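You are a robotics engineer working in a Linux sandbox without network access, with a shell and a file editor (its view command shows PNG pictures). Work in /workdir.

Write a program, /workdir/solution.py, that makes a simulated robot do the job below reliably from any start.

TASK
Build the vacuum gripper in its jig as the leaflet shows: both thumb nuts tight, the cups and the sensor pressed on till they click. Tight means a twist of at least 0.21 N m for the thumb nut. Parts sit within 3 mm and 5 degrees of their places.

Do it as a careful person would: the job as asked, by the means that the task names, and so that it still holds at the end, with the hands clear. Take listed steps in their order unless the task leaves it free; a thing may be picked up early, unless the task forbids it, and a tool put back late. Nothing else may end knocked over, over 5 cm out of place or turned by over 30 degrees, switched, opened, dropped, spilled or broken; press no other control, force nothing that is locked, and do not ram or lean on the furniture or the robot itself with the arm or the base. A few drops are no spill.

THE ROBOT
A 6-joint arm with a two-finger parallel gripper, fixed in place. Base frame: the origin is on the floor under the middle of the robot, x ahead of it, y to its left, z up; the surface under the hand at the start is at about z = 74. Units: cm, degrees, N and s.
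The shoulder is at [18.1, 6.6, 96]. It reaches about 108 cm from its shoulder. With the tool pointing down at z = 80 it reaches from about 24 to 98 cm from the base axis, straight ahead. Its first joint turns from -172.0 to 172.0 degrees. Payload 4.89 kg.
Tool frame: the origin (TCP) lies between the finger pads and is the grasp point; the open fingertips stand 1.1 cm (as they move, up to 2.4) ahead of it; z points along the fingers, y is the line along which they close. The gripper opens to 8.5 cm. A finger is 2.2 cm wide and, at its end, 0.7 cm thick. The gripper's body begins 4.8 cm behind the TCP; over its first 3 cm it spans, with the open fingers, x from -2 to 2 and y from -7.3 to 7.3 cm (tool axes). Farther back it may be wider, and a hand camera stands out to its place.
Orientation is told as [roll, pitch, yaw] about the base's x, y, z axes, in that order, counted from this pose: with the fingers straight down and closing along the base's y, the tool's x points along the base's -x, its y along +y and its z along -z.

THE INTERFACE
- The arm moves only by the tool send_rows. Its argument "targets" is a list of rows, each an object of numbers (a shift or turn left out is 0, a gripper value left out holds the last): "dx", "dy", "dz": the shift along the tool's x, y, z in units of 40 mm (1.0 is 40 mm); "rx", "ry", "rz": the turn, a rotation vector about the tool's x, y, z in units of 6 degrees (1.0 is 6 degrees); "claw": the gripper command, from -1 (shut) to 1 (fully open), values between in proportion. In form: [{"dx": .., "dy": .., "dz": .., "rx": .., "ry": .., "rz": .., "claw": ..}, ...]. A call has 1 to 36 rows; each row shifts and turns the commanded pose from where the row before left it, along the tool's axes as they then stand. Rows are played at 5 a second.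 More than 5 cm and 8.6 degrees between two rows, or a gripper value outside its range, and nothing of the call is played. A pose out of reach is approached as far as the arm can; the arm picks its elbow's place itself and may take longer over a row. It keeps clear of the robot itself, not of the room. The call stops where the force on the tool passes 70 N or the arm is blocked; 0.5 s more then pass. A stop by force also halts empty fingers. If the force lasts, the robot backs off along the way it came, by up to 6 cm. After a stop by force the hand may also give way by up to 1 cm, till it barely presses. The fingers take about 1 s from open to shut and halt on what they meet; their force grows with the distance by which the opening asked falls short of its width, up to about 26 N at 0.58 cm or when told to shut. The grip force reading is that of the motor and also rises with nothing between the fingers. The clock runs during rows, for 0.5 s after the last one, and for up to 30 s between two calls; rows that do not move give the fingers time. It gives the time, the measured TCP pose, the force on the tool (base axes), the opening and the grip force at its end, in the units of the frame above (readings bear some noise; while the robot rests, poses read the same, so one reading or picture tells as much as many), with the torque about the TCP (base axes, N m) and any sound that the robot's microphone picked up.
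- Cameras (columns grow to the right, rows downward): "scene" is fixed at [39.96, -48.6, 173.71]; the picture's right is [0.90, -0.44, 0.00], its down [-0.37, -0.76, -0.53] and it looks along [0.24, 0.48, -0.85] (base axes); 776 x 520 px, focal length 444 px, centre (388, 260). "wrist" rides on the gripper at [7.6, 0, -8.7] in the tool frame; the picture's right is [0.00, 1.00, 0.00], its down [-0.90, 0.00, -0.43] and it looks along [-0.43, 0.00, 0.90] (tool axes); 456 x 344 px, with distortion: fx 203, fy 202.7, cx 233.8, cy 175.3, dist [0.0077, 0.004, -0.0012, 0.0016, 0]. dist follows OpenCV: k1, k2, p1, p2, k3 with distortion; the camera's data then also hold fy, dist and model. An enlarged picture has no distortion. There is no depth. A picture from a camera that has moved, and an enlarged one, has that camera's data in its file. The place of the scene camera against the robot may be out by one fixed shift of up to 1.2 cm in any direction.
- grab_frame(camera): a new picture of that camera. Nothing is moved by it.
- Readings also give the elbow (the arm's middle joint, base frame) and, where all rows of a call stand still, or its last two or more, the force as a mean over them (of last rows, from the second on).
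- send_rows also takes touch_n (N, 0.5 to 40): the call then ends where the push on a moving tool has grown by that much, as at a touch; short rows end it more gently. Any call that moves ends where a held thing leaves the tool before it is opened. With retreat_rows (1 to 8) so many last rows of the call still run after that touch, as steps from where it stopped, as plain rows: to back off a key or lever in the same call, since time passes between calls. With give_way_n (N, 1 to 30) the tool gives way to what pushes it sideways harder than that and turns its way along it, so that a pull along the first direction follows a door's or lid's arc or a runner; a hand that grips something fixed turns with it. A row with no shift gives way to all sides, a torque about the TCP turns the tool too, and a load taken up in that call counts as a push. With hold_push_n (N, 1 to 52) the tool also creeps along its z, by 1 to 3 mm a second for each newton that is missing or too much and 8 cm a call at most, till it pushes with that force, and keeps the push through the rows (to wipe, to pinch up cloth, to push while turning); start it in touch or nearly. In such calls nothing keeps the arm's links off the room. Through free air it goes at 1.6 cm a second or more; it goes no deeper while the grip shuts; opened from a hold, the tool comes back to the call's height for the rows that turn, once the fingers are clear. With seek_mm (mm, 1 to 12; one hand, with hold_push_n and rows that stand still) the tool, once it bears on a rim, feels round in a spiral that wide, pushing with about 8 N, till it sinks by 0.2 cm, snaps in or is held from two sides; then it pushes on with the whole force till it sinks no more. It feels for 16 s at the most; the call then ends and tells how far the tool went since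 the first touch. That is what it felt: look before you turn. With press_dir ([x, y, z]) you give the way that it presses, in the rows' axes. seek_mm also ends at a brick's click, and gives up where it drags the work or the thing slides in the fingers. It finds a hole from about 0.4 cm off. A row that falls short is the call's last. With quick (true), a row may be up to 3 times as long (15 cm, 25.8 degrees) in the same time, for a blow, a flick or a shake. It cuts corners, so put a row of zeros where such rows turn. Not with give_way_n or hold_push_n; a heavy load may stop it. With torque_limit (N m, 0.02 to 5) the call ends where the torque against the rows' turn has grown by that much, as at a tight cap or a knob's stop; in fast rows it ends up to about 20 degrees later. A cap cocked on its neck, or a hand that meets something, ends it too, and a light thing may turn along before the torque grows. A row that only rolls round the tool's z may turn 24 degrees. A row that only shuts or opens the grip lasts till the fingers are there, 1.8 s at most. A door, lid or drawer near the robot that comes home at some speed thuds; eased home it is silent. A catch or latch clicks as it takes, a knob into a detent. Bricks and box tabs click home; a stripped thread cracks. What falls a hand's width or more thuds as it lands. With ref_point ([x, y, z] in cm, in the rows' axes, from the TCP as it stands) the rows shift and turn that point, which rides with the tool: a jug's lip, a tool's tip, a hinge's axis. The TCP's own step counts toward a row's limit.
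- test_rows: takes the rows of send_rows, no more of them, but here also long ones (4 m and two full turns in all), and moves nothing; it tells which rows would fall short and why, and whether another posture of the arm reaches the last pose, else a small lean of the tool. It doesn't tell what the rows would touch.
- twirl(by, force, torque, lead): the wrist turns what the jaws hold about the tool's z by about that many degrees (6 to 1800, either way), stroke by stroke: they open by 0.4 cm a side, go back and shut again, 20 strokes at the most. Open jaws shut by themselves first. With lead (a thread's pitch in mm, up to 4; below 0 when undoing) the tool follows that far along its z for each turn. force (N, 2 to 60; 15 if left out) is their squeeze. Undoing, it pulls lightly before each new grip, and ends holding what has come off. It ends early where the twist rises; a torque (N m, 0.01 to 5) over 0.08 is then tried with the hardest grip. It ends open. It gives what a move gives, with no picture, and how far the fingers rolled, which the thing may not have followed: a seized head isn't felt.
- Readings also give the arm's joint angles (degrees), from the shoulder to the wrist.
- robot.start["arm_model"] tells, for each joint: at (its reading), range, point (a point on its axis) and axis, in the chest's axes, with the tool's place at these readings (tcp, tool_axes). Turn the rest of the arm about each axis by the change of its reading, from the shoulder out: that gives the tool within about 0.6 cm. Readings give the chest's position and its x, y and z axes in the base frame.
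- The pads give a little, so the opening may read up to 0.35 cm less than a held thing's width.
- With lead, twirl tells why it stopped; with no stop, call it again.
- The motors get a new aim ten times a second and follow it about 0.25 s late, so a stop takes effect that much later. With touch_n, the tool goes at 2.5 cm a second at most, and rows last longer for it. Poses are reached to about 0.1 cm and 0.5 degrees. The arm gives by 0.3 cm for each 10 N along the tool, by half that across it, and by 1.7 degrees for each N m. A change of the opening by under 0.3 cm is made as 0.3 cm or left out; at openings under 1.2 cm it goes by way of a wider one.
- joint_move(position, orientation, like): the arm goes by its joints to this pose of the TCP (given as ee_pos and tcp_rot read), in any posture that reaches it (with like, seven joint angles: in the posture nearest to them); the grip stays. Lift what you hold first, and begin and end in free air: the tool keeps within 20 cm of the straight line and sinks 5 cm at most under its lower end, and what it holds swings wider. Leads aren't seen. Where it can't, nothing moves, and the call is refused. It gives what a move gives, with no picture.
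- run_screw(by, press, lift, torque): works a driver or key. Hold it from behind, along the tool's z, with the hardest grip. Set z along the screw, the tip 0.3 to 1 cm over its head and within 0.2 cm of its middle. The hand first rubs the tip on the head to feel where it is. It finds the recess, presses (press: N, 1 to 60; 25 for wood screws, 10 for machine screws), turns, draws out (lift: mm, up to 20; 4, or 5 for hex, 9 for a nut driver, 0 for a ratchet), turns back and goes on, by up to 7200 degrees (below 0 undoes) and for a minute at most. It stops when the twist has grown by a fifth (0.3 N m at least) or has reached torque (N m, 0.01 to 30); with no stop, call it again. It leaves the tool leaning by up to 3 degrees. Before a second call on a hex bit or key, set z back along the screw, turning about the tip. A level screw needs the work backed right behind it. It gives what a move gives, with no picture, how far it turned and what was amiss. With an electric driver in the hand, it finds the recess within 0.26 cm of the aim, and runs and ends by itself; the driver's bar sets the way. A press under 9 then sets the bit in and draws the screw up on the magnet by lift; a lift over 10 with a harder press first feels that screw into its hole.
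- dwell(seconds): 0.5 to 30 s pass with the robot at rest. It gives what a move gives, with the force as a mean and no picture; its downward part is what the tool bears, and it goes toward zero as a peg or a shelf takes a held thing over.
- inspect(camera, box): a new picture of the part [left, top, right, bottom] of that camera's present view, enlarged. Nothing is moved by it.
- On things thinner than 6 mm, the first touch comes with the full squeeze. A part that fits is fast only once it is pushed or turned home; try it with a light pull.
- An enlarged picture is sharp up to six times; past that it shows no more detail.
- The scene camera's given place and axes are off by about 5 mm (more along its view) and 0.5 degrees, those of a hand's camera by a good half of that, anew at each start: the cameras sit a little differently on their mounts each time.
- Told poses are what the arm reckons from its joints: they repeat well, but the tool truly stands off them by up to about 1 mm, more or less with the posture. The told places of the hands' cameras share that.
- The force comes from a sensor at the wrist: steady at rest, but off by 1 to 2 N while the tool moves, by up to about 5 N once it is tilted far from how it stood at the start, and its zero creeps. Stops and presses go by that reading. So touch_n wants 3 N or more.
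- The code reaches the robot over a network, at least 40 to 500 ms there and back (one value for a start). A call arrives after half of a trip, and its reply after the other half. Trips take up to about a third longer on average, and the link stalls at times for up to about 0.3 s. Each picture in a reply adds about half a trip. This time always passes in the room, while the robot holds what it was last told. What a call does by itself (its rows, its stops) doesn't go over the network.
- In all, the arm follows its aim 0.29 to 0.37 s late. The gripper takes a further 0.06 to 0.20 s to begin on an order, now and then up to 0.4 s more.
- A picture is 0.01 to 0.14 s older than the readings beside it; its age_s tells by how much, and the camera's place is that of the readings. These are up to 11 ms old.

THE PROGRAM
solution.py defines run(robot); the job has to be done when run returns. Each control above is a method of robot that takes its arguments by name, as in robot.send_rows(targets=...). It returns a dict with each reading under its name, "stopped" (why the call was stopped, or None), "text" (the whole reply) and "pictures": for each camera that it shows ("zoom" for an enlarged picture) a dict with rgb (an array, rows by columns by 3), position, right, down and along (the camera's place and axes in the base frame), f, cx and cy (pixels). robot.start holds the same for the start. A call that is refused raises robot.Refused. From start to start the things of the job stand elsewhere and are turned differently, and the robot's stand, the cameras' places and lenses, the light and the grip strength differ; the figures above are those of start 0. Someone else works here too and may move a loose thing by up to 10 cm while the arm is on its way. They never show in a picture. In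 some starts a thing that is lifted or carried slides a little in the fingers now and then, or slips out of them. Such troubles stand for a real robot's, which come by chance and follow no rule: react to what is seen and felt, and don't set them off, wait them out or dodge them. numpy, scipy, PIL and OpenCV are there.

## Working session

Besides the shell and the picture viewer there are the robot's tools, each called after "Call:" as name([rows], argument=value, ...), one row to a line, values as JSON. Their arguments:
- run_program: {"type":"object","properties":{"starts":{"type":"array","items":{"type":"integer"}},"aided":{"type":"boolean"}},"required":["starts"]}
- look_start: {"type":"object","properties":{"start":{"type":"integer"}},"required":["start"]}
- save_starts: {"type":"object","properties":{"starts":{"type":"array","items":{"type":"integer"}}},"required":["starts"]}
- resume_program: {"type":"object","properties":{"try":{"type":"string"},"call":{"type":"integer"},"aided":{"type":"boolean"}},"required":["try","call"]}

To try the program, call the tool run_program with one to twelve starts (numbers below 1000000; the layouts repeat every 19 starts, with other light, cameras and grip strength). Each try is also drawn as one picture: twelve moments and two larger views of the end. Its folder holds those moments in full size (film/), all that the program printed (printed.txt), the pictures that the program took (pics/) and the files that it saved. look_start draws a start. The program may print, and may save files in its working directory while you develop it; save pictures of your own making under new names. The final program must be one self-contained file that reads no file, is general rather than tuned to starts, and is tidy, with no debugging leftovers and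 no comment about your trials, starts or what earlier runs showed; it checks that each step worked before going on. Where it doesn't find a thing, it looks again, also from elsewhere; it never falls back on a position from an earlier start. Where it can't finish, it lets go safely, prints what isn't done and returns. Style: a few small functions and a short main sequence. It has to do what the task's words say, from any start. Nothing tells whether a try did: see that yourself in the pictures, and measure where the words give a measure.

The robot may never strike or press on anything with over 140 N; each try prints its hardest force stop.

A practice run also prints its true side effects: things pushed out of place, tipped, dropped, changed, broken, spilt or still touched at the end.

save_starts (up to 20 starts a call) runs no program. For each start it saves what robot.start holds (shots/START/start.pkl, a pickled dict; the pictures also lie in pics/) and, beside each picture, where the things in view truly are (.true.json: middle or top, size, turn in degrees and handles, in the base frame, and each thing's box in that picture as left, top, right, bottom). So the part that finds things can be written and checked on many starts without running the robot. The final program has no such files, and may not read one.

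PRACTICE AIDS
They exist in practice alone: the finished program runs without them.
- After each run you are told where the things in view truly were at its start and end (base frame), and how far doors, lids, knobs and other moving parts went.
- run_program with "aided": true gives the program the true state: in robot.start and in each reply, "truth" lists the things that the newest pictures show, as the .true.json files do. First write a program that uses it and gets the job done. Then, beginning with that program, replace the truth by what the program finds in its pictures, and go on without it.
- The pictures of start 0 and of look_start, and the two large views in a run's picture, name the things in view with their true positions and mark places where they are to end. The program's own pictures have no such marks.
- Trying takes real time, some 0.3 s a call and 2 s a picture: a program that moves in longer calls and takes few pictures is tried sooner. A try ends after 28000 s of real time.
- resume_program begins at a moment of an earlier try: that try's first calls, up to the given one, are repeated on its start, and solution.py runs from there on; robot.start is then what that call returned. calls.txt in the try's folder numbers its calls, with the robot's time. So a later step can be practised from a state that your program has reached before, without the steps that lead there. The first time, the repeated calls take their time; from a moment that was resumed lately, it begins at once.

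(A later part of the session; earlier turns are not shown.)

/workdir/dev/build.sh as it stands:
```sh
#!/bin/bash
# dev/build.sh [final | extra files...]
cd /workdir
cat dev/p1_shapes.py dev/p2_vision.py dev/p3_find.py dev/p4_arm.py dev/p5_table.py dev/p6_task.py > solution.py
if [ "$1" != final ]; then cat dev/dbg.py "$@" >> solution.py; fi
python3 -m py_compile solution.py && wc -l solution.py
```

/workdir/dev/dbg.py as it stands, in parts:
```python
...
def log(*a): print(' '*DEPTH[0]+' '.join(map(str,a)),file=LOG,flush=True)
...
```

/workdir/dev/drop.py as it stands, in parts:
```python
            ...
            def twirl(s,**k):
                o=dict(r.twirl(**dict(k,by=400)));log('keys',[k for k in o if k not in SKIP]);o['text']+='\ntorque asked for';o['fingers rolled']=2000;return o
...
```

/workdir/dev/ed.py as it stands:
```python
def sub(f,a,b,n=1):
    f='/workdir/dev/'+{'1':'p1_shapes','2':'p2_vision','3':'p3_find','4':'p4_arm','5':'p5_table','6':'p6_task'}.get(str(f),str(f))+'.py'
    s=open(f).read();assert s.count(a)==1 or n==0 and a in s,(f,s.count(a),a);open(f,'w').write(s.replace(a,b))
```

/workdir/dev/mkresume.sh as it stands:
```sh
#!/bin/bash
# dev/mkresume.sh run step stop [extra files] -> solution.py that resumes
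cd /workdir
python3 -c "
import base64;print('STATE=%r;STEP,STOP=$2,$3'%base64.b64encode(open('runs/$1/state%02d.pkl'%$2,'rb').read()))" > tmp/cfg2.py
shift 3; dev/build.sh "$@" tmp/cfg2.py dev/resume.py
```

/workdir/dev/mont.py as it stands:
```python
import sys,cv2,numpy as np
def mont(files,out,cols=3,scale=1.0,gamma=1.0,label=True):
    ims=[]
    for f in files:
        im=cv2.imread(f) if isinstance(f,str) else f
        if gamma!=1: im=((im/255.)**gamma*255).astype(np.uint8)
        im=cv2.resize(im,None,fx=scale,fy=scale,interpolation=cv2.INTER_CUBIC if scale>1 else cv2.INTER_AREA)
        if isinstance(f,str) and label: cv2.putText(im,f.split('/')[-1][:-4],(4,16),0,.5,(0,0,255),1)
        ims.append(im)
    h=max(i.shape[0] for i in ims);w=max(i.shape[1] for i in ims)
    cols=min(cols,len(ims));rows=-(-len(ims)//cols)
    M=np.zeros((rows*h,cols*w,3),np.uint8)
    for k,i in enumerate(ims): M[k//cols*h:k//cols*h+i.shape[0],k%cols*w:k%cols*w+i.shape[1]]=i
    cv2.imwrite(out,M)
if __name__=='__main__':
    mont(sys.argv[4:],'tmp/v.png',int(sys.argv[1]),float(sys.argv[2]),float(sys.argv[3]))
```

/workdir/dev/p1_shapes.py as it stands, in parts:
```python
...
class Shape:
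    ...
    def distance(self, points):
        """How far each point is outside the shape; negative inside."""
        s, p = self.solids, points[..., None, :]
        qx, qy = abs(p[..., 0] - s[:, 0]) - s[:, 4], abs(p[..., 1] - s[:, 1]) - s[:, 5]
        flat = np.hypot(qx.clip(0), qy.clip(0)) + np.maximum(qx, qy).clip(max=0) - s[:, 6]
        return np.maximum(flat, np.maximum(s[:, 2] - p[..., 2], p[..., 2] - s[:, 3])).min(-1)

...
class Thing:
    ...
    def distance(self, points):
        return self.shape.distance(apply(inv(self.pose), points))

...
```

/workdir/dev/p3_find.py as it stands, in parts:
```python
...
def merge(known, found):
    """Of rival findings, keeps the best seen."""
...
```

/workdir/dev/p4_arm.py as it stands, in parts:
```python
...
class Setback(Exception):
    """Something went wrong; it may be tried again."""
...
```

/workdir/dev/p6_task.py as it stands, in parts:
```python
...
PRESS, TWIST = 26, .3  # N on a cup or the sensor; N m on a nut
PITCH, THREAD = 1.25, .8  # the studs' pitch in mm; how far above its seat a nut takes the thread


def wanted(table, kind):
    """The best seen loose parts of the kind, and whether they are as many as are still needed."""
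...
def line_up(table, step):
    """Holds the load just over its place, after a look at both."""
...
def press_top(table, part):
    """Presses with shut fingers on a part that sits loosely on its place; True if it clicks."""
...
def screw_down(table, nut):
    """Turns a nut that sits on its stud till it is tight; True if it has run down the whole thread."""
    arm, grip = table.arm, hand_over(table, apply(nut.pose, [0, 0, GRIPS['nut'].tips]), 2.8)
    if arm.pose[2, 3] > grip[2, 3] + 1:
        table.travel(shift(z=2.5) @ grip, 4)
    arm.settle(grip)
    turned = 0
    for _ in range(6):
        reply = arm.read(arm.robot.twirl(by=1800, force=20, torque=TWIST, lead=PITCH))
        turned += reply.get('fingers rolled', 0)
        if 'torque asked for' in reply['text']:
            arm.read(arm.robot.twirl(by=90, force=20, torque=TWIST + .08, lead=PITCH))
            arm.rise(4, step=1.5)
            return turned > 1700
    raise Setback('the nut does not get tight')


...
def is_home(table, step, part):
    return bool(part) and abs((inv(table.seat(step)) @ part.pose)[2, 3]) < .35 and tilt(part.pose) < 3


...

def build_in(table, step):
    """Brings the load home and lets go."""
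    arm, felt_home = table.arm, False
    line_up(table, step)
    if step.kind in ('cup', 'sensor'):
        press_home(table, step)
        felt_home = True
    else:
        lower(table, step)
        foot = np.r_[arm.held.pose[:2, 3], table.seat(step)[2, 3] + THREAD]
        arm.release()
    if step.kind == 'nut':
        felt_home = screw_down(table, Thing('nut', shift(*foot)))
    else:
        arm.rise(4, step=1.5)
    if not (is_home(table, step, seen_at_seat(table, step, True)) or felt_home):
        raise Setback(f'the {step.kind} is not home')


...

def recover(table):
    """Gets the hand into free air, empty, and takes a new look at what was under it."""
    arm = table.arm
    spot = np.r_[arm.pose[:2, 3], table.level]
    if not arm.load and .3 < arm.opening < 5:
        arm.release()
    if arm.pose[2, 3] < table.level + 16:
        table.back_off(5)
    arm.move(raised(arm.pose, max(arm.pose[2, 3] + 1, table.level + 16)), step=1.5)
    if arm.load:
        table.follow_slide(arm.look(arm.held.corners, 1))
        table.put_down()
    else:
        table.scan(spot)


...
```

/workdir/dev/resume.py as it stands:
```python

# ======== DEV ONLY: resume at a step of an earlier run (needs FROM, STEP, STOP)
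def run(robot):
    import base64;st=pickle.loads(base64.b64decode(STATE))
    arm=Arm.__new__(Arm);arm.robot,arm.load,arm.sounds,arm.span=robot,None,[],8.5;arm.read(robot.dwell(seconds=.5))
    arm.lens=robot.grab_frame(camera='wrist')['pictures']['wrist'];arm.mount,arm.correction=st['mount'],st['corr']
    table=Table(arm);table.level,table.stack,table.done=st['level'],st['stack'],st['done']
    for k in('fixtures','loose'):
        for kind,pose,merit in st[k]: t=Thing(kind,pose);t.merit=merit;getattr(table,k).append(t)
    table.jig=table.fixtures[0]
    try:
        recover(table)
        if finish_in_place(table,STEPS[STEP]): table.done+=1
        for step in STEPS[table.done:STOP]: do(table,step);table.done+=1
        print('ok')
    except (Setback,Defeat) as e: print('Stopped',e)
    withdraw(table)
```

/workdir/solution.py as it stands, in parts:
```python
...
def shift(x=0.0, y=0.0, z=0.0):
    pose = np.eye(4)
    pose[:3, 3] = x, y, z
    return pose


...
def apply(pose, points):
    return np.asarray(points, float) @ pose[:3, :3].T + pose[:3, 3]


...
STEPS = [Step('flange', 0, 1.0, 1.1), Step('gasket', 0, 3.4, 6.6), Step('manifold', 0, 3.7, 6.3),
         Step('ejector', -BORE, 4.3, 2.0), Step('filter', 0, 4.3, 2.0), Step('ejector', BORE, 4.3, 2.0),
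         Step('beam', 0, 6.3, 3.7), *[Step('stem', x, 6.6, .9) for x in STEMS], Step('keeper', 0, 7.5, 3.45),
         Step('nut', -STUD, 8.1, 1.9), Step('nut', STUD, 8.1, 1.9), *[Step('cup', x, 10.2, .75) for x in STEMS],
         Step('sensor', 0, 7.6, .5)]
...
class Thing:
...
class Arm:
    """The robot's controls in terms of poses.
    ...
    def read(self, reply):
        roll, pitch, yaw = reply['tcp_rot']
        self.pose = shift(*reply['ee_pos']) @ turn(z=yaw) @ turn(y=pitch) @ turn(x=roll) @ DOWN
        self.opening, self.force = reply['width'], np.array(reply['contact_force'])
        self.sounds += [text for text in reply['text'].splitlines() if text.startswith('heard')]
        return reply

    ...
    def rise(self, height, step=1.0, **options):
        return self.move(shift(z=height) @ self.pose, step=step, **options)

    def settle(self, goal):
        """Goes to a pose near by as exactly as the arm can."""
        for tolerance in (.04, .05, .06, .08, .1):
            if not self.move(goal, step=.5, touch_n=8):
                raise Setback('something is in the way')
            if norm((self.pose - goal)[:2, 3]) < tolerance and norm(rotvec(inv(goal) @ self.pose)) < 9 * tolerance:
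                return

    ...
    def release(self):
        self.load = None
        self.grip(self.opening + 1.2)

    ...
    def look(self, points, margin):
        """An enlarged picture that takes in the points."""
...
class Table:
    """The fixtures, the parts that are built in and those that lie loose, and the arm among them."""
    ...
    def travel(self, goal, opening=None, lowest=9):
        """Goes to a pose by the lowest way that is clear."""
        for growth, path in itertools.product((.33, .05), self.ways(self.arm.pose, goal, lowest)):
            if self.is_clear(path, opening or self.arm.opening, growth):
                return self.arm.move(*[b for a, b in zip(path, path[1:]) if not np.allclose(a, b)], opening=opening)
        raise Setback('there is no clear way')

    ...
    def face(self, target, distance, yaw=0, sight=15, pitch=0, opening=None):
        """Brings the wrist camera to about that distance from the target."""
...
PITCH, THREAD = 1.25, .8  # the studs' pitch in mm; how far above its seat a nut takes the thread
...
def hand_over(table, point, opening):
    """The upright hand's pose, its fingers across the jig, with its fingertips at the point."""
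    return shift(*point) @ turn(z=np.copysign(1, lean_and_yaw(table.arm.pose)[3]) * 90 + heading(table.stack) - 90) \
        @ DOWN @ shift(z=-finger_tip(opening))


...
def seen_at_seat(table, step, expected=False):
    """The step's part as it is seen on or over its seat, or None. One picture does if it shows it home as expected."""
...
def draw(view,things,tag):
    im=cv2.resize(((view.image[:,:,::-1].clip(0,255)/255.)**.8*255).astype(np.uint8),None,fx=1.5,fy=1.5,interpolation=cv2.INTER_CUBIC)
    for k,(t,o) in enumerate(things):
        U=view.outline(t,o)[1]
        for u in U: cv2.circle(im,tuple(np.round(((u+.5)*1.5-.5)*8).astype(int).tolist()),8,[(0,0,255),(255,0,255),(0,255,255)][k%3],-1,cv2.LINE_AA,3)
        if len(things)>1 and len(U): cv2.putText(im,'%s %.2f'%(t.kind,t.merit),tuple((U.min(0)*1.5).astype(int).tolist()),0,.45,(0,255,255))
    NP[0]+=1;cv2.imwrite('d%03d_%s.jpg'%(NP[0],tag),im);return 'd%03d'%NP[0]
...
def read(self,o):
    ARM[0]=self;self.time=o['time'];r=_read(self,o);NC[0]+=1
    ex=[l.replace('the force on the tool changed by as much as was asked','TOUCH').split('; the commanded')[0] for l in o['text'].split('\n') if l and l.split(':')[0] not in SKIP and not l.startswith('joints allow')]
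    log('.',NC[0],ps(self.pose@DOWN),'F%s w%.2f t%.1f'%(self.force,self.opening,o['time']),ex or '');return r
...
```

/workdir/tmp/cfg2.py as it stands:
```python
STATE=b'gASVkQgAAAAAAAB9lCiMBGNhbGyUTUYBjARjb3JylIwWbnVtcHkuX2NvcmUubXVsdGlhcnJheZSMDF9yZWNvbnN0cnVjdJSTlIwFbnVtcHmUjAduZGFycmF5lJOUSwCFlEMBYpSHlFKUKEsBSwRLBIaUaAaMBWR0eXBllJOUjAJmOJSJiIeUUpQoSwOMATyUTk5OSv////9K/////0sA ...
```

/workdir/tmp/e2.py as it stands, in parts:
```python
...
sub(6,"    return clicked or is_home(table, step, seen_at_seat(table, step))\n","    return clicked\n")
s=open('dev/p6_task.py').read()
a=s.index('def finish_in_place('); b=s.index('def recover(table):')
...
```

View /workdir/tmp/v.png

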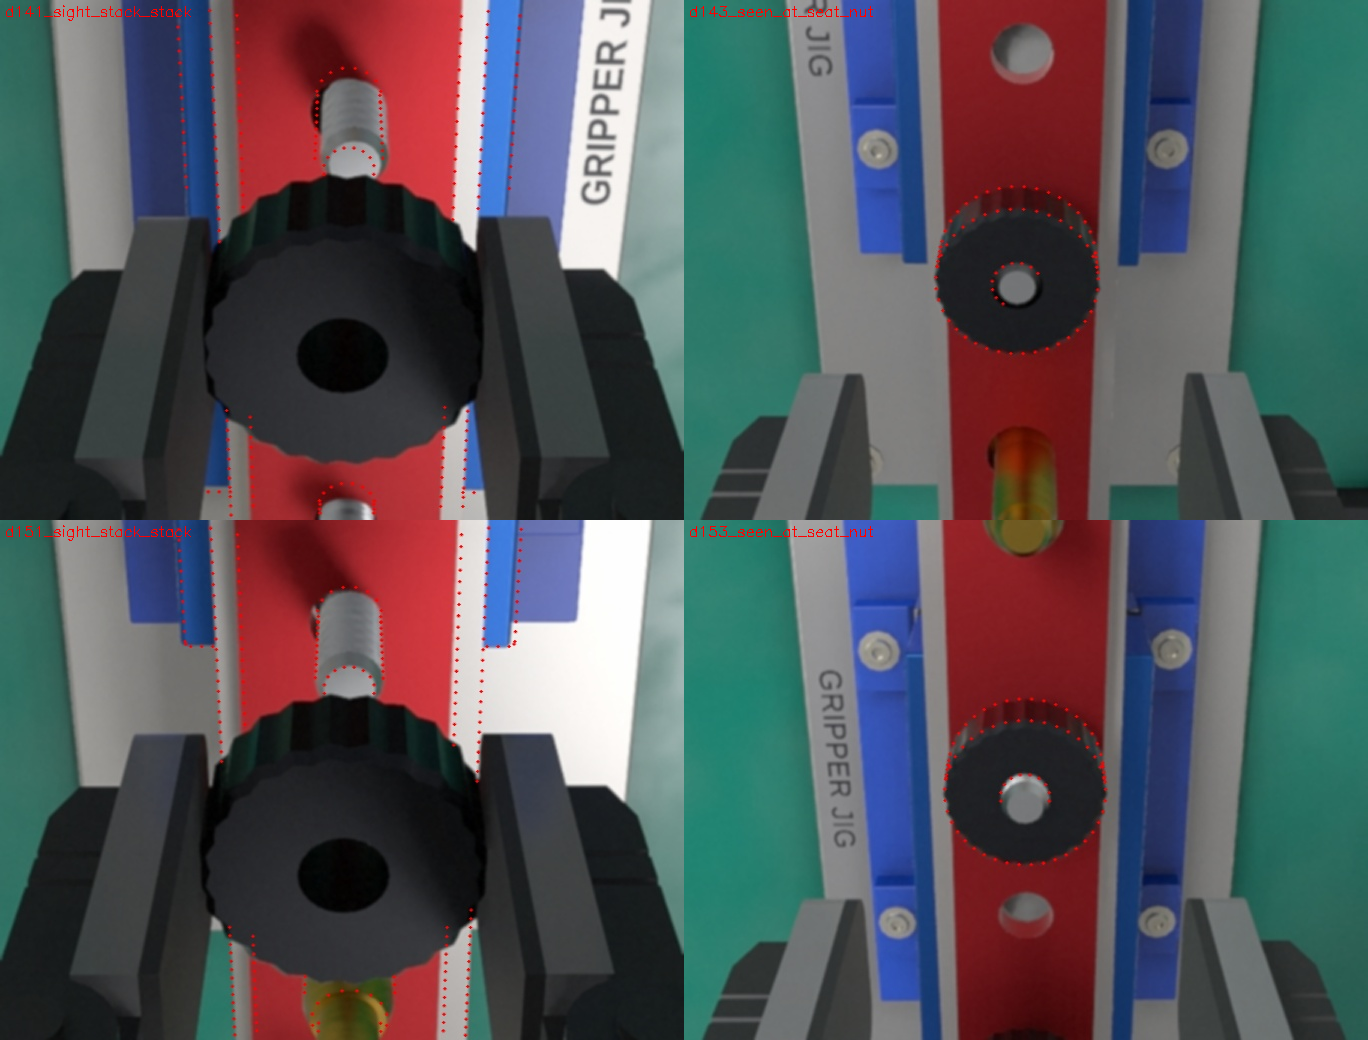

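```bash
cd /workdir && sed -n 303,312p runs/025_start91/calls.txt | cut -c1-220; cat > tmp/x_nut.py <<'EOF'

def run(robot):
    import base64;st=pickle.loads(base64.b64decode(STATE))
    arm=Arm.__new__(Arm);arm.robot,arm.load,arm.sounds,arm.span=robot,None,[],8.5;arm.read(robot.dwell(seconds=.5))
    arm.lens=robot.grab_frame(camera='wrist')['pictures']['wrist'];arm.mount,arm.correction=st['mount'],st['corr']
    table=Table(arm);table.level,table.stack,table.done=st['level'],st['stack'],st['done']
    for k in('fixtures','loose'):
        for kind,pose,merit in st[k]: t=Thing(kind,pose);t.merit=merit;getattr(table,k).append(t)
    table.jig=table.fixtures[0]
    table.loose=[p for p in table.loose if p.kind!='nut']
    step=STEPS[12]
    def truth():
        r=robot.grab_frame(camera='wrist')
        for t in r.get('truth',[]):
            if any(k in str(t) for k in('nut','keeper','beam')): print('  ',str(t)[:200])
    truth()
    seat=table.seat(step)
    table.face(apply(seat,[0,0,.5]),16,0,26,30)
    v=arm.look(Thing('nut',seat).corners,2);draw(v,[],'side');truth()
    part=seen_at_seat(table,step)
    grip=hand_over(table, apply(part.pose, [0, 0, .5]), 2.8)
    table.travel(shift(z=2.5) @ grip, 4)
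    arm.settle(grip)
    for by,tq in((360,.3),(-90,None),(720,.3)):
        r=arm.read(robot.twirl(by=by, force=20, lead=PITCH*np.sign(by), **(dict(torque=tq) if tq else {})))
        print(by,r['text'].replace('\n','; ')[-400:], r['wrist_torque']);truth()
    arm.release();arm.rise(4)
    table.face(apply(seat,[0,0,.5]),16,0,26,30)
    v=arm.look(Thing('nut',seat).corners,2);draw(v,[],'side');truth()
EOF
dev/mkresume.sh 025_start91 12 14 && cat tmp/x_nut.py >> solution.py && python3 -m py_compile solution.py
```

```text
303 500.2 s send_rows
304 501.2 s send_rows
305 570.6 s twirl
306 596.9 s twirl
307 609.9 s twirl
308 611.4 s send_rows
309 614.0 s send_rows
310 614.2 s inspect
311 618.8 s send_rows
312 619.0 s inspect
1609 solution.py
```

Call:
resume_program(try="025_start91", call=308, aided=true)

```text
start 91: the program ran to its end; ended at 720 s after 23 calls; force stops 0; side effects: none; picture: runs/026_start91/film.png
truly, at the start (base frame, cm): arm flange middle [60.7, 30.4, 78.5], turned -109.0 degrees; flat gasket middle [73.3, 34.1, 75.2], turned -97.0 degrees; vacuum manifold middle [64.0, 18.0, 75.3], turned 170.0 degrees; gripper beam middle [87.3, 19.1, 74.6], turned -84.0 degrees; keeper strip middle [89.4, -22.2, 75.3], turned -93.0 degrees; ejector cartridge middle [86.7, -45.0, 75.6], turned 115.0 degrees; filter cartridge middle [69.8, -20.0, 75.6], turned 57.0 degrees; ejector cartridge middle [85.6, -3.1, 75.6], turned 159.0 degrees; cup stem middle [66.3, -1.5, 76.2], turned -43.0 degrees; cup stem middle [65.1, -18.7, 76.2], turned -21.0 degrees; cup stem middle [74.7, -44.5, 76.2], turned 156.0 degrees; cup stem middle [68.5, -6.4, 76.2], turned -174.0 degrees; thumb nut middle [64.9, 4.5, 74.7], turned 148.0 degrees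; thumb nut middle [97.4, 28.7, 74.7], turned 88.0 degrees; suction cup middle [67.5, -31.4, 75.2], turned 55.0 degrees; suction cup middle [51.7, -21.9, 75.2], turned -64.0 degrees
truly, at the end (base frame, cm): arm flange middle [77.0, -3.0, 79.5], turned -90.0 degrees; flat gasket middle [77.0, -3.0, 77.6], turned -91.0 degrees; vacuum manifold middle [77.0, -3.0, 79.0], turned -91.0 degrees; gripper beam middle [77.0, -2.9, 80.9], turned -90.0 degrees; keeper strip middle [77.1, -2.9, 81.8], turned -91.0 degrees; filter cartridge middle [77.1, -3.0, 79.9], turned -23.0 degrees; cup stem middle [77.1, 9.0, 82.8], turned 49.0 degrees; cup stem middle [77.1, -11.2, 82.8], turned 71.0 degrees; cup stem middle [77.0, -15.0, 82.8], turned -114.0 degrees; cup stem middle [77.1, 5.2, 82.8], turned 110.0 degrees; thumb nut middle [77.0, -6.4, 82.8], turned -148.0 degrees; thumb nut middle [97.4, 28.7, 74.7], turned 88.0 degrees; suction cup middle [67.5, -31.4, 75.2], turned 55.0 degrees; suction cup middle [51.7, -21.9, 75.2], turned -64.0 degrees; suction cup middle [67.1, -25.9, 75.2], turned 13.0 degrees; suction cup middle [59.1, -43.8, 75.2], turned -28.0 degrees
 'foot_top_z': [74.0, 75.5]}
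-90 31, 85.1]; tcp_rot: [0.0, -0.1, -0.2]; contact_force: [-0.6, 0.4, 0.1]; mean force: [-0.46, 0.31, 0.12]; wrist_torque: [-0.07, -0.09, -0.01]; width: 4.2; gripper_force: 0.1; joint angles: [-15.9, 38.2, 0.0, 82.7, 121.0, 90.0, -15.7]; elbow: [31.51, -6.51, 129.41]; chest position: [-0.01, -0.0, 96.0]; chest axes: [[1.0, 0.0, 0.0], [0.0, 1.0, 0.0], [0.0, 0.0, 1.0]]; fingers rolled: -90.0; strokes: 2 [-0.07, -0.09, -0.01]
   {'name': 'gripper beam', 'centre': [77.0, -2.9, 80.9], 'size': [27.0, 3.6, 1.2], 'yaw': -90.0, 'tilt': 0, 'foot_top_z': [80.3, 81.5]}
   {'name': 'keeper strip', 'centre': [77.1, -2.9, 81.8], 'size': [27.0, 2.8, 0.6], 'yaw': -91.0, 'tilt': 0, 'foot_top_z': [81.5, 82.1]}
   {'name': 'thumb nut', 'centre': [77.0, -6.4, 83.1], 'size': [2.8, 2.8, 1.5], 'yaw': -177.0, 'tilt': 0, 'foot_top_z': [82.3, 83.8]}
   {'name': 'thumb nut', 'centre': [97.4, 28.7, 74.7], 'size': [2.8, 2.8, 1.5], 'yaw': 88.0, 'tilt': 0, 'foot_top_z': [74.0, 75.5]}
720  0.7, 0.4]; mean force: [-0.15, 0.61, 0.09]; wrist_torque: [-0.1, -0.02, 0.0]; width: 4.24; gripper_force: 0.0; joint angles: [-15.9, 38.5, 0.0, 82.3, 120.3, 90.2, 108.6]; elbow: [31.62, -6.58, 129.31]; chest position: [-0.01, -0.0, 96.0]; chest axes: [[1.0, 0.0, 0.0], [0.0, 1.0, 0.0], [0.0, 0.0, 1.0]]; fingers rolled: 667.0; strokes: 6; stopped: the twist at the wrist rose to the torque asked for [-0.1, -0.02, 0.0]
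   {'name': 'gripper beam', 'centre': [77.0, -2.9, 80.9], 'size': [27.0, 3.6, 1.2], 'yaw': -90.0, 'tilt': 0, 'foot_top_z': [80.3, 81.5]}
   {'name': 'keeper strip', 'centre': [77.1, -2.9, 81.8], 'size': [27.0, 2.8, 0.6], 'yaw': -91.0, 'tilt': 0, 'foot_top_z': [81.5, 82.1]}
   {'name': 'thumb nut', 'centre': [77.0, -6.4, 82.8], 'size': [2.8, 2.8, 1.5], 'yaw': -148.0, 'tilt': 0, 'foot_top_z': [82.1, 83.6]}
   {'name': 'thumb nut', 'centre': [97.4, 28.7, 74.7], 'size': [2.8, 2.8, 1.5], 'yaw': 88.0, 'tilt': 0, 'foot_top_z': [74.0, 75.5]}
   {'name': 'gripper beam', 'centre': [77.0, -2.9, 80.9], 'size': [27.0, 3.6, 1.2], 'yaw': -90.0, 'tilt': 0, 'foot_top_z': [80.3, 81.5]}
   {'name': 'keeper strip', 'centre': [77.1, -2.9, 81.8], 'size': [27.0, 2.8, 0.6], 'yaw': -91.0, 'tilt': 0, 'foot_top_z': [81.5, 82.1]}
   {'name': 'thumb nut', 'centre': [77.0, -6.4, 82.8], 'size': [2.8, 2.8, 1.5], 'yaw': -148.0, 'tilt': 0, 'foot_top_z': [82.1, 83.6]}
   {'name': 'thumb nut', 'centre': [97.4, 28.7, 74.7], 'size': [2.8, 2.8, 1.5], 'yaw': 88.0, 'tilt': 0, 'foot_top_z': [74.0, 75.5]}
```

```bash
cd /workdir && dev/build.sh; cut -c1-600 runs/026_start91/printed.txt | grep -v -E "beam|keeper|97.4" ; grep -E "rolled|seen_at" runs/026_start91/log.txt | cut -c1-250; ls runs/026_start91/d*; python3 dev/mont.py 2 1 .8 runs/026_start91/d*side*
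```

```text
1591 solution.py
   {'name': 'thumb nut', 'centre': [77.0, -6.4, 83.2], 'size': [2.8, 2.8, 1.5], 'yaw': 93.0, 'tilt': 0, 'foot_top_z': [82.4, 83.9]}
   {'name': 'thumb nut', 'centre': [77.0, -6.4, 83.2], 'size': [2.8, 2.8, 1.5], 'yaw': 93.0, 'tilt': 0, 'foot_top_z': [82.4, 83.9]}
360 -6.33, 85.07]; tcp_rot: [0.1, -0.3, -90.1]; contact_force: [0.1, 0.5, 0.0]; mean force: [-0.14, 0.49, 0.08]; wrist_torque: [-0.07, 0.02, 0.0]; width: 4.2; gripper_force: 0.2; joint angles: [-15.9, 38.2, 0.0, 82.8, 121.1, 90.2, 74.2]; elbow: [31.51, -6.51, 129.41]; chest position: [-0.01, -0.0, 96.0]; chest axes: [[1.0, 0.0, 0.0], [0.0, 1.0, 0.0], [0.0, 0.0, 1.0]]; fingers rolled: 360.0; strokes: 3 [-0.07, 0.02, 0.0]
   {'name': 'thumb nut', 'centre': [77.0, -6.4, 83.0], 'size': [2.8, 2.8, 1.5], 'yaw': 93.0, 'tilt': 0, 'foot_top_z': [82.3, 83.8]}
-90 31, 85.1]; tcp_rot: [0.0, -0.1, -0.2]; contact_force: [-0.6, 0.4, 0.1]; mean force: [-0.46, 0.31, 0.12]; wrist_torque: [-0.07, -0.09, -0.01]; width: 4.2; gripper_force: 0.1; joint angles: [-15.9, 38.2, 0.0, 82.7, 121.0, 90.0, -15.7]; elbow: [31.51, -6.51, 129.41]; chest position: [-0.01, -0.0, 96.0]; chest axes: [[1.0, 0.0, 0.0], [0.0, 1.0, 0.0], [0.0, 0.0, 1.0]]; fingers rolled: -90.0; strokes: 2 [-0.07, -0.09, -0.01]
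   {'name': 'thumb nut', 'centre': [77.0, -6.4, 83.1], 'size': [2.8, 2.8, 1.5], 'yaw': -177.0, 'tilt': 0, 'foot_top_z': [82.3, 83.8]}
720  0.7, 0.4]; mean force: [-0.15, 0.61, 0.09]; wrist_torque: [-0.1, -0.02, 0.0]; width: 4.24; gripper_force: 0.0; joint angles: [-15.9, 38.5, 0.0, 82.3, 120.3, 90.2, 108.6]; elbow: [31.62, -6.58, 129.31]; chest position: [-0.01, -0.0, 96.0]; chest axes: [[1.0, 0.0, 0.0], [0.0, 1.0, 0.0], [0.0, 0.0, 1.0]]; fingers rolled: 667.0; strokes: 6; stopped: the twist at the wrist rose to the torque asked for [-0.1, -0.02, 0.0]
   {'name': 'thumb nut', 'centre': [77.0, -6.4, 82.8], 'size': [2.8, 2.8, 1.5], 'yaw': -148.0, 'tilt': 0, 'foot_top_z': [82.1, 83.6]}
   {'name': 'thumb nut', 'centre': [77.0, -6.4, 82.8], 'size': [2.8, 2.8, 1.5], 'yaw': -148.0, 'tilt': 0, 'foot_top_z': [82.1, 83.6]}
> seen_at_seat  nut@-3.4 t615 r627
 fit seen_at_seat nut 0.90 d [-0.06 -0.01  0.15] [-0. -0.  0.] (76.91 -6.36 82.20|-0.0 0.0 90.1) d003
 fit seen_at_seat nut 0.80 d [-0.06 -0.04  0.24] [ 0.  0. -0.] (76.92 -6.31 82.29|0.0 -0.0 90.1) d005
< seen_at_seat nut(76.92 -6.31 82.29|0.0 -0.0 90.1) m0.00
. 9 (76.93 -6.33 85.07|0.1 -0.3 -90.1) F[0.1 0.5 0. ] w4.20 t650.7 ['fingers rolled: 360.0', 'strokes: 3']
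. 10 (76.96 -6.31 85.10|0.0 -0.1 -0.2) F[-0.6  0.4  0.1] w4.20 t659.4 ['fingers rolled: -90.0', 'strokes: 2']
. 11 (76.95 -6.33 84.94|-0.3 -0.3 -124.5) F[-0.2  0.7  0.4] w4.24 t711.6 ['fingers rolled: 667.0', 'strokes: 6', 'stopped: the twist at the wrist rose to the torque asked for']
runs/026_start91/d001_side.jpg
runs/026_start91/d002_sight_stack_stack.jpg
runs/026_start91/d003_seen_at_seat_nut.jpg
runs/026_start91/d004_sight_stack_stack.jpg
runs/026_start91/d005_seen_at_seat_nut.jpg
runs/026_start91/d006_side.jpg
```

View /workdir/tmp/v.png

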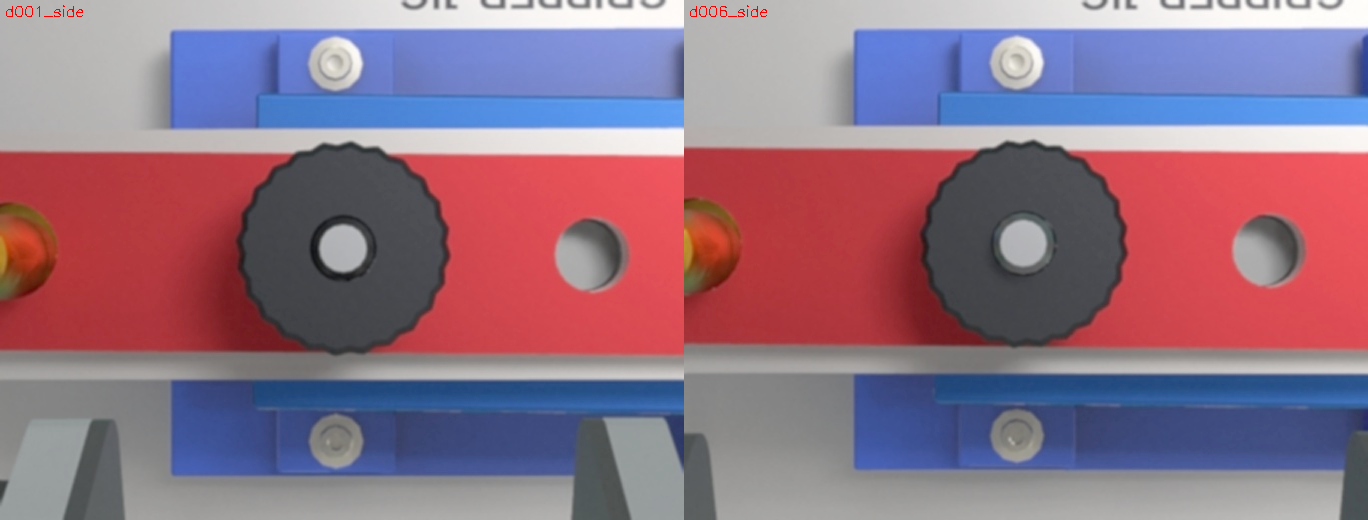

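```bash
cd /workdir; python3 - <<'EOF'
import re,glob,numpy as np
tot=[];dz=[];fin=[]
for f in sorted(glob.glob('runs/02[015]_*/log.txt')):
    L=open(f).read().split('\n');i=0
    for i,l in enumerate(L):
        if '> screw_down' in l:
            r=[];j=i+1
            while j<len(L) and '< screw_down' not in L[j] and '!!' not in L[j]:
                m=re.search(r"\|\S+ \S+ (\S+)\).*fingers rolled: (\S+)', 'strokes: (\d+)",L[j])
                if m: r.append((float(m[2]),int(m[3]),float(m[1])))
                j+=1
            d=[re.search(r'nut (\S+) d \[\s*(\S+)\s+(\S+)\s+(\S+)\s*\]',x) for x in L[j:j+8] if 'fit seen_at_seat nut' in x]
            print(f.split('/')[1][4:],int(sum(x[0] for x in r)),[(int(a),b,int(c)) for a,b,c in r],[(m[1],m[4]) for m in d])
EOF
```

```text
start59 2208 [(1170, 7, 179), (900, 6, -179), (138, 3, -94)] [('0.87', '-0.04')]
start59 2185 [(1170, 7, 179), (900, 6, -179), (115, 3, -73)] [('0.92', '-0.05')]
start60 2200 [(1160, 7, -169), (900, 6, -169), (140, 3, -84)] [('0.87', '-0.07')]
start60 2201 [(1160, 7, -169), (900, 6, -168), (141, 3, -84)] [('0.82', '-0.05')]
start61 2190 [(1150, 7, -159), (900, 6, -159), (140, 3, -77)] [('0.89', '-0.02')]
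start61 2180 [(1140, 7, -149), (900, 6, -148), (140, 3, -74)] [('0.90', '-0.05')]
start62 2186 [(1140, 7, -150), (910, 6, -160), (136, 3, -74)] [('0.84', '-0.07')]
start62 2182 [(1140, 7, -150), (900, 6, -150), (142, 3, -81)] [('0.88', '-0.05')]
start63 2201 [(1160, 7, -169), (900, 6, -169), (141, 3, -101)] [('0.78', '-0.07')]
start63 2191 [(1150, 7, -158), (900, 6, -158), (141, 3, -79)] [('0.92', '-0.05')]
start64 2199 [(1160, 7, -170), (900, 6, -169), (139, 3, -80)] [('0.85', '-0.02')]
start64 2189 [(1150, 7, -159), (900, 6, -159), (139, 3, -108)] [('0.87', '-0.01')]
start65 2198 [(1160, 7, -171), (900, 6, -171), (138, 3, -96)] [('0.87', '-0.02')]
start65 2198 [(1160, 7, -169), (900, 6, -169), (138, 3, -72)] [('0.82', '-0.08')]
start66 2199 [(1160, 7, -169), (900, 6, -168), (139, 3, -94)] [('0.83', '-0.03')]
start66 2199 [(1160, 7, -168), (900, 6, -168), (139, 3, -82)] [('0.88', '-0.04')]
start67 2193 [(1150, 7, -158), (900, 6, -158), (143, 3, -94)] [('0.89', '-0.13')]
start67 2188 [(1150, 7, -158), (900, 6, -158), (138, 3, -83)] [('0.89', '-0.09')]
start68 2189 [(1150, 7, -159), (900, 6, -159), (139, 3, -77)] [('0.86', '-0.18')]
start68 2179 [(1140, 7, -148), (900, 6, -148), (139, 3, -97)] [('0.94', '-0.13')]
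start69 2176 [(1160, 7, -169), (900, 6, -168), (116, 3, -62)] [('0.96', '-0.06')]
start69 2190 [(1150, 7, -159), (900, 6, -159), (140, 3, -95)] [('0.99', '-0.14')]
start70 2189 [(1150, 7, -159), (900, 6, -159), (139, 3, -78)] [('0.89', '-0.12')]
start70 2189 [(1150, 7, -159), (900, 6, -159), (139, 3, -84)] [('0.93', '-0.1')]
start71 2195 [(1150, 7, -160), (900, 6, -160), (145, 3, -76)] [('0.94', '-0.09')]
start71 2185 [(1140, 7, -149), (900, 6, -149), (145, 3, -103)] [('0.90', '-0.12')]
start72 2200 [(1160, 7, -169), (900, 6, -169), (140, 3, -77)] [('0.88', '-0.06')]
start72 2190 [(1150, 7, -159), (900, 6, -158), (140, 3, -103)] [('0.91', '-0.08')]
start73 2192 [(1150, 7, -159), (900, 6, -159), (142, 3, -76)] [('0.98', '-0.05')]
start73 2192 [(1150, 7, -160), (900, 6, -160), (142, 3, -74)] [('0.95', '-0.08')]
start74 2178 [(1150, 7, -160), (900, 6, -160), (128, 3, -65)] [('0.88', '-0.08')]
start74 2181 [(1140, 7, -150), (900, 6, -150), (141, 3, -81)] [('0.90', '-0.07')]
start75 2190 [(1150, 7, -159), (900, 6, -159), (140, 3, -76)] [('0.95', '-0.08')]
start76 2189 [(1150, 7, -160), (900, 6, -159), (139, 3, -70)] [('0.92', '-0.07')]
start76 2189 [(1150, 7, -159), (900, 6, -159), (139, 3, -85)] [('0.89', '-0.1')]
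start77 2188 [(1150, 7, -159), (900, 6, -159), (138, 3, -75)] [('0.83', '-0.11')]
start77 2188 [(1150, 7, -158), (900, 6, -158), (138, 3, -109)] [('0.87', '-0.08')]
start85 2199 [(1160, 7, -170), (900, 6, -170), (139, 3, -78)] [('0.92', '-0.07')]
start85 2199 [(1160, 7, -170), (900, 6, -170), (139, 3, -101)] [('0.90', '-0.1')]
start78 2187 [(1170, 7, -179), (900, 6, -178), (117, 3, -68), (0, 2, -77)] [('0.85', '-0.06')]
start78 2212 [(1170, 7, -179), (900, 6, -179), (141, 3, -100), (1, 2, -108)] [('0.91', '-0.06')]
start81 2192 [(1150, 7, -159), (900, 6, -159), (141, 3, -73), (1, 2, -82)] [('0.89', '-0.09')]
start81 2183 [(1140, 7, -149), (900, 6, -148), (142, 3, -82), (1, 2, -89)] [('0.83', '-0.07')]
start83 2190 [(1160, 7, -167), (900, 6, -167), (130, 3, -73), (0, 2, -79)] [('0.86', '-0.01')]
start83 2198 [(1150, 7, -157), (910, 6, -166), (138, 3, -103), (0, 2, -111)] [('0.90', '-0.06')]
start84 2203 [(1160, 7, -169), (900, 6, -169), (142, 3, -94), (1, 2, -101)] [('0.87', '-0.07')]
start84 2202 [(1160, 7, -168), (900, 6, -168), (142, 3, -98), (0, 2, -103)] [('0.93', '-0.1')]
start87 2192 [(1150, 7, -160), (900, 6, -160), (141, 3, -78), (1, 2, -87)] [('0.82', '-0.13')]
start87 2182 [(1140, 7, -149), (900, 6, -149), (141, 3, -86), (1, 2, -94)] [('0.90', '-0.1')]
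start91 1231 [(1160, 7, -167), (58, 2, 0), (13, 2, -20)] [('0.89', '0.14')]
start91 2190 [(1150, 7, -159), (900, 6, -159), (140, 3, -97), (0, 2, -104)] [('0.94', '-0.09')]
start93 2182 [(1150, 7, -160), (900, 6, -161), (131, 3, -55), (1, 2, -63)] [('0.95', '-0.04')]
start93 2186 [(1140, 7, -149), (900, 6, -149), (145, 3, -72), (1, 2, -78)] [('0.88', '-0.07')]
start94 2193 [(1150, 7, -161), (900, 6, -161), (142, 3, -77), (1, 2, -85)] [('0.85', '-0.12')]
start94 2183 [(1140, 7, -149), (900, 6, -150), (142, 3, -84), (1, 2, -92)] [('0.90', '-0.11')]
```

```bash
cd /workdir && cat dev/ed.py tmp/t_nut.py | head -50; python3 - <<'EOF'
import sys;sys.path.insert(0,'dev')
from ed import sub
sub(6,'''PITCH, THREAD = 1.25, .8  # the studs' pitch in mm; how far above its seat a nut takes the thread
''','''PITCH, THREAD = 1.25, .8  # the studs' pitch in mm; how far above its seat a nut takes the thread
WHOLE_THREAD = 2120  # a nut that has turned by more than this has run all the way down
PRESSED_ON = 'cup', 'sensor'
''')
sub(6,'''"""Turns a nut that sits on its stud till it is tight; True if it has run down the whole thread."""''','''"""Turns a nut that sits on its stud till the twist stops it; returns by how much."""''')
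sub(6,"return turned > 1700","return turned")
a=open('dev/p6_task.py').read()
i=a.index('def build_in');j=a.index('def recover')
sub(6,a[i:j],'''def tighten(table, step, nut):
    """Screws a nut home. The twist may rise early, so short of the whole thread a new grip has to confirm it."""
    for _ in range(4):
        turned = screw_down(table, nut)
        nut = seen_at_seat(table, step, turned > WHOLE_THREAD) or nut
        if turned > WHOLE_THREAD or turned < 30 and is_home(table, step, nut):
            return
    raise Setback('the nut is tight before it is down')


def build_in(table, step):
    """Brings the load home and lets go."""
    arm = table.arm
    line_up(table, step)
    (press_home if step.kind in PRESSED_ON else lower)(table, step)
    if step.kind == 'nut':
        return tighten(table, step, Thing('nut', shift(z=THREAD) @ table.seat(step)))
    arm.rise(4, step=1.5)
    if not is_home(table, step, seen_at_seat(table, step, True)) and step.kind not in PRESSED_ON:
        raise Setback(f'the {step.kind} is not home')


def finish_in_place(table, step):
    """Fastens the step's part if it has come to rest on its place; True if it is home. Else it counts as loose."""
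    part = seen_at_seat(table, step)
    if not part:
        return False
    table.loose = [other for other in table.loose if part.distance(other.middle) > 0]
    if step.kind == 'nut':
        tighten(table, step, part)
        return True
    if step.kind in PRESSED_ON:
        if press_top(table, part):
            return True
        part = seen_at_seat(table, step)
    if part and not is_home(table, step, part):
        part.merit = 2
        table.loose = merge(table.loose, [part])
    return is_home(table, step, part)


''')
EOF
grep -n "foot\|release" dev/p6_task.py
```

```text
def sub(f,a,b,n=1):
    f='/workdir/dev/'+{'1':'p1_shapes','2':'p2_vision','3':'p3_find','4':'p4_arm','5':'p5_table','6':'p6_task'}.get(str(f),str(f))+'.py'
    s=open(f).read();assert s.count(a)==1 or n==0 and a in s,(f,s.count(a),a);open(f,'w').write(s.replace(a,b))
exec(open('dev/rl.py').read())
class A: load=None;opening=4
def table(name,k):
    r=Run(name);st=r.state(k);a=A();a.mount=r.mount;t=Table(a);t.level=st['level'];t.fixtures=st['fixtures'];t.jig=t.fixtures[0];t.loose=st['loose'];t.done=st['done'];t.stack=st['stack'];return t
if __name__=='__main__':
  t=table('021_start75',13);nut=[p for p in t.loose if p.kind=='nut'][0]
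  for xy in ((101.7,32.95),(103,32.7)):
    nut.pose=shift(*xy,t.level)
    print(xy)
    for pitch in (-28,-35,-45,-52,-60):
      s=''
      for yaw in range(-45,31,5):
        rot=turn(z=yaw)@turn(y=pitch)@DOWN;point=apply(nut.pose,[0,0,.3]);point=point+rot[:3,0]*.7*np.sign(rot[2,0])
        pose=shift(*point)@rot@shift(z=-finger_tip(2.8));lift=max(0,t.level+.1-hand_at(pose,2.8).wires[:,2].min());pose=shift(z=lift)@pose
        s+=' %3d:%4.1f/%4.1f'%(yaw,min(t.room(pose@shift(z=-b),4.1,nut) for b in (0,3.2)),norm(wrist_joints(pose)[-1]-SHOULDER)) if yaw%10==0 else ''
      print(pitch,'%.2f'%lift,s)
126:            arm.release()
128:    arm.release()
238:        arm.release()
276:        arm.release()
290:            arm.release()
```

```bash
cd /workdir && n=$(grep -n '> do *keeper' runs/025_start87/log.txt | head -1 | cut -d: -f1); m=$(grep -n '> do *nut' runs/025_start87/log.txt | head -1 | cut -d: -f1); sed -n "$n,${m}p" runs/025_start87/log.txt | grep -v '^ *\. ' | cut -c1-200 | head -70
```

```text
> do  keeper@0 t484 r622
 < plan_grasp G(97.84 -13.33 77.11|-4.0 0.5 89.5) o4.1 False s-0.79
 > examine  keeper(98.00 -13.36 74.99|0.0 -0.0 89.5) m1.82 89.49 t484 r622
  fit examine keeper 0.96 d [-0.09 -0.08  0.02] [-0.3 -1.9  0.2] (97.92 -13.44 75.01|-1.9 0.3 89.7) d141
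  update d142 + keeper(97.92 -13.44 74.99|-0.0 -0.0 89.7) m1.94 - 
 < examine keeper(97.92 -13.44 74.99|-0.0 -0.0 89.7) m1.94 
 < plan_grasp G(97.92 -12.31 76.83|0.0 28.0 89.7) o4.1 False s-0.47
 > take  keeper(97.92 -13.44 74.99|-0.0 -0.0 89.7) m1.94  t487 r627
  < plan_grasp G(97.92 -12.31 76.83|0.0 28.0 89.7) o4.1 False s-0.47
  fit measure keeper 0.99 d [ 0.   -0.03  0.03] [1.4 0.1 0. ] (97.94 -13.44 75.02|1.4 0.1 89.8) d143
  < plan_grasp G(97.94 -12.31 76.86|-0.0 28.0 89.8) o4.1 False s-0.46
  fit sight_load keeper 0.99 d [ 0.01 -0.    0.1 ] [-0.1 -0.2  0.1] (97.88 -13.50 74.94|0.2 -0.1 89.3) d144
 < take False
 > put_down  t498 r641
  !! plan_rest Setback('there is no room to put the keeper down')
 > recover  t498 r641
  fit sight_load keeper 0.92 d [0.   0.02 0.02] [ 0.  0. -0.] (96.31 -13.31 88.14|0.2 -0.1 89.3) d145
  > put_down  t501 r650
   !! plan_rest Setback('there is no room to put the keeper down')
 > recover  t501 r650
  fit sight_load keeper 0.90 d [-0.02  0.    0.01] [-0.   0.1  0. ] (96.31 -13.30 89.07|0.2 0.0 89.3) d146
  > put_down  t503 r653
   !! plan_rest Setback('there is no room to put the keeper down')
 > recover  t503 r653
  fit sight_load keeper 0.91 d [-0.02 -0.    0.02] [-0.   0.1  0. ] (95.80 -13.22 90.02|0.2 0.1 89.3) d147
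  > put_down  t504 r656
   !! plan_rest Setback('there is no room to put the keeper down')
 > recover  t504 r656
  fit sight_load keeper 0.93 d [-0.01 -0.    0.01] [-0.   0.1  0. ] (95.82 -13.20 90.92|0.2 0.2 89.3) d148
  > put_down  t506 r660
   !! plan_rest Setback('there is no room to put the keeper down')
 > recover  t506 r660
  fit sight_load keeper 0.94 d [-0.01 -0.    0.02] [-0.   0.2  0. ] (95.84 -13.20 91.97|0.1 0.3 89.3) d149
  > put_down  t507 r663
   < plan_rest (74.04 0.17 76.70|-180.0 -28.0 -90.5)
 > finish_in_place  keeper@0 t516 r676
  > seen_at_seat  keeper@0 t516 r676
   fit sight_stack stack 0.60 d [ 0.03  0.01 -0.  ] [-0.   0.  -0.1] (86.93 6.95 73.99|0.0 0.0 89.4) d150
   fit seen_at_seat keeper 0.72 d [0.06 0.13 3.28] [0.1 0.  0. ] (86.99 7.09 84.77|0.0 -0.1 89.4) d151
   < shows_paint 0.00
   fit sight_stack stack 0.59 d [0.05 0.05 0.  ] [-0.  -0.  -0.1] (86.98 7.00 73.99|0.0 0.0 89.3) d152
   fit seen_at_seat keeper 0.59 d [0.   0.09 3.23] [0.  0.  0.1] (86.98 7.09 84.72|0.0 -0.0 89.4) d153
   < shows_paint 0.00
   < shows_paint 0.00
 < finish_in_place False
 < plan_grasp G(74.05 -0.94 76.77|0.0 -0.0 89.3) o4.1 True s1.10
 > examine  keeper(74.05 -0.94 74.65|0.1 0.3 89.3) m1.70 89.33 t526 r689
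  fit examine keeper 0.90 d [ 0.04 -0.08 -0.15] [-1.2 -0.1 -0.4] (74.09 -1.02 74.50|-0.1 1.5 89.0) d154
  update d155 + keeper(74.09 -0.95 73.99|0.0 -0.0 88.9) m1.93 - 
 < examine keeper(74.09 -0.95 73.99|0.0 -0.0 88.9) m1.93 
 < plan_grasp G(74.09 -0.95 76.51|0.0 -0.0 88.9) o4.1 True s1.10
 > take  keeper(74.09 -0.95 73.99|0.0 -0.0 88.9) m1.93  t534 r697
  < plan_grasp G(74.09 -0.95 76.51|0.0 -0.0 88.9) o4.1 True s1.10
  fit measure keeper 1.00 d [-0.01 -0.02  0.04] [-0.2  0.4  0.2] (74.11 -0.96 74.03|-0.1 0.4 89.0) d156
  < plan_grasp G(74.11 -0.96 76.51|0.0 -0.0 89.0) o4.1 True s1.10
  fit sight_load keeper 0.96 d [ 0.02 -0.    0.  ] [-0.  0. -0.] (74.10 -0.97 74.03|-0.2 0.4 89.0) d157
 < take True
 > line_up  keeper@0 t546 r711
  fit sight_load keeper 0.97 d [-0.03 -0.    0.11] [ 0.  -0.4  0. ] (86.98 7.04 86.85|0.1 -0.5 89.4) d158
  fit sight_stack stack 0.53 d [-0.06 -0.02  0.  ] [-0. -0.  0.] (86.92 6.98 73.99|0.0 0.0 89.3) d159
 > lower  keeper@0 t555 r729
  < height 3.84
  < height 0.06
  < height 0.06
  < height 0.06
 > seen_at_seat  keeper@0 True t562 r737
  fit sight_stack stack 0.87 d [ 0.01  0.02 -0.  ] [-0.  0.  0.] (86.93 7.00 73.99|0.0 0.0 89.3) d160
  fit seen_at_seat keeper 0.98 d [-0.01  0.09 -0.19] [ 0.1 -0.  -0.3] (86.92 7.10 81.30|-0.0 -0.1 89.1) d161
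  < shows_paint 1.00
 < seen_at_seat keeper(86.92 7.10 81.30|-0.0 -0.1 89.1) m0.00
```

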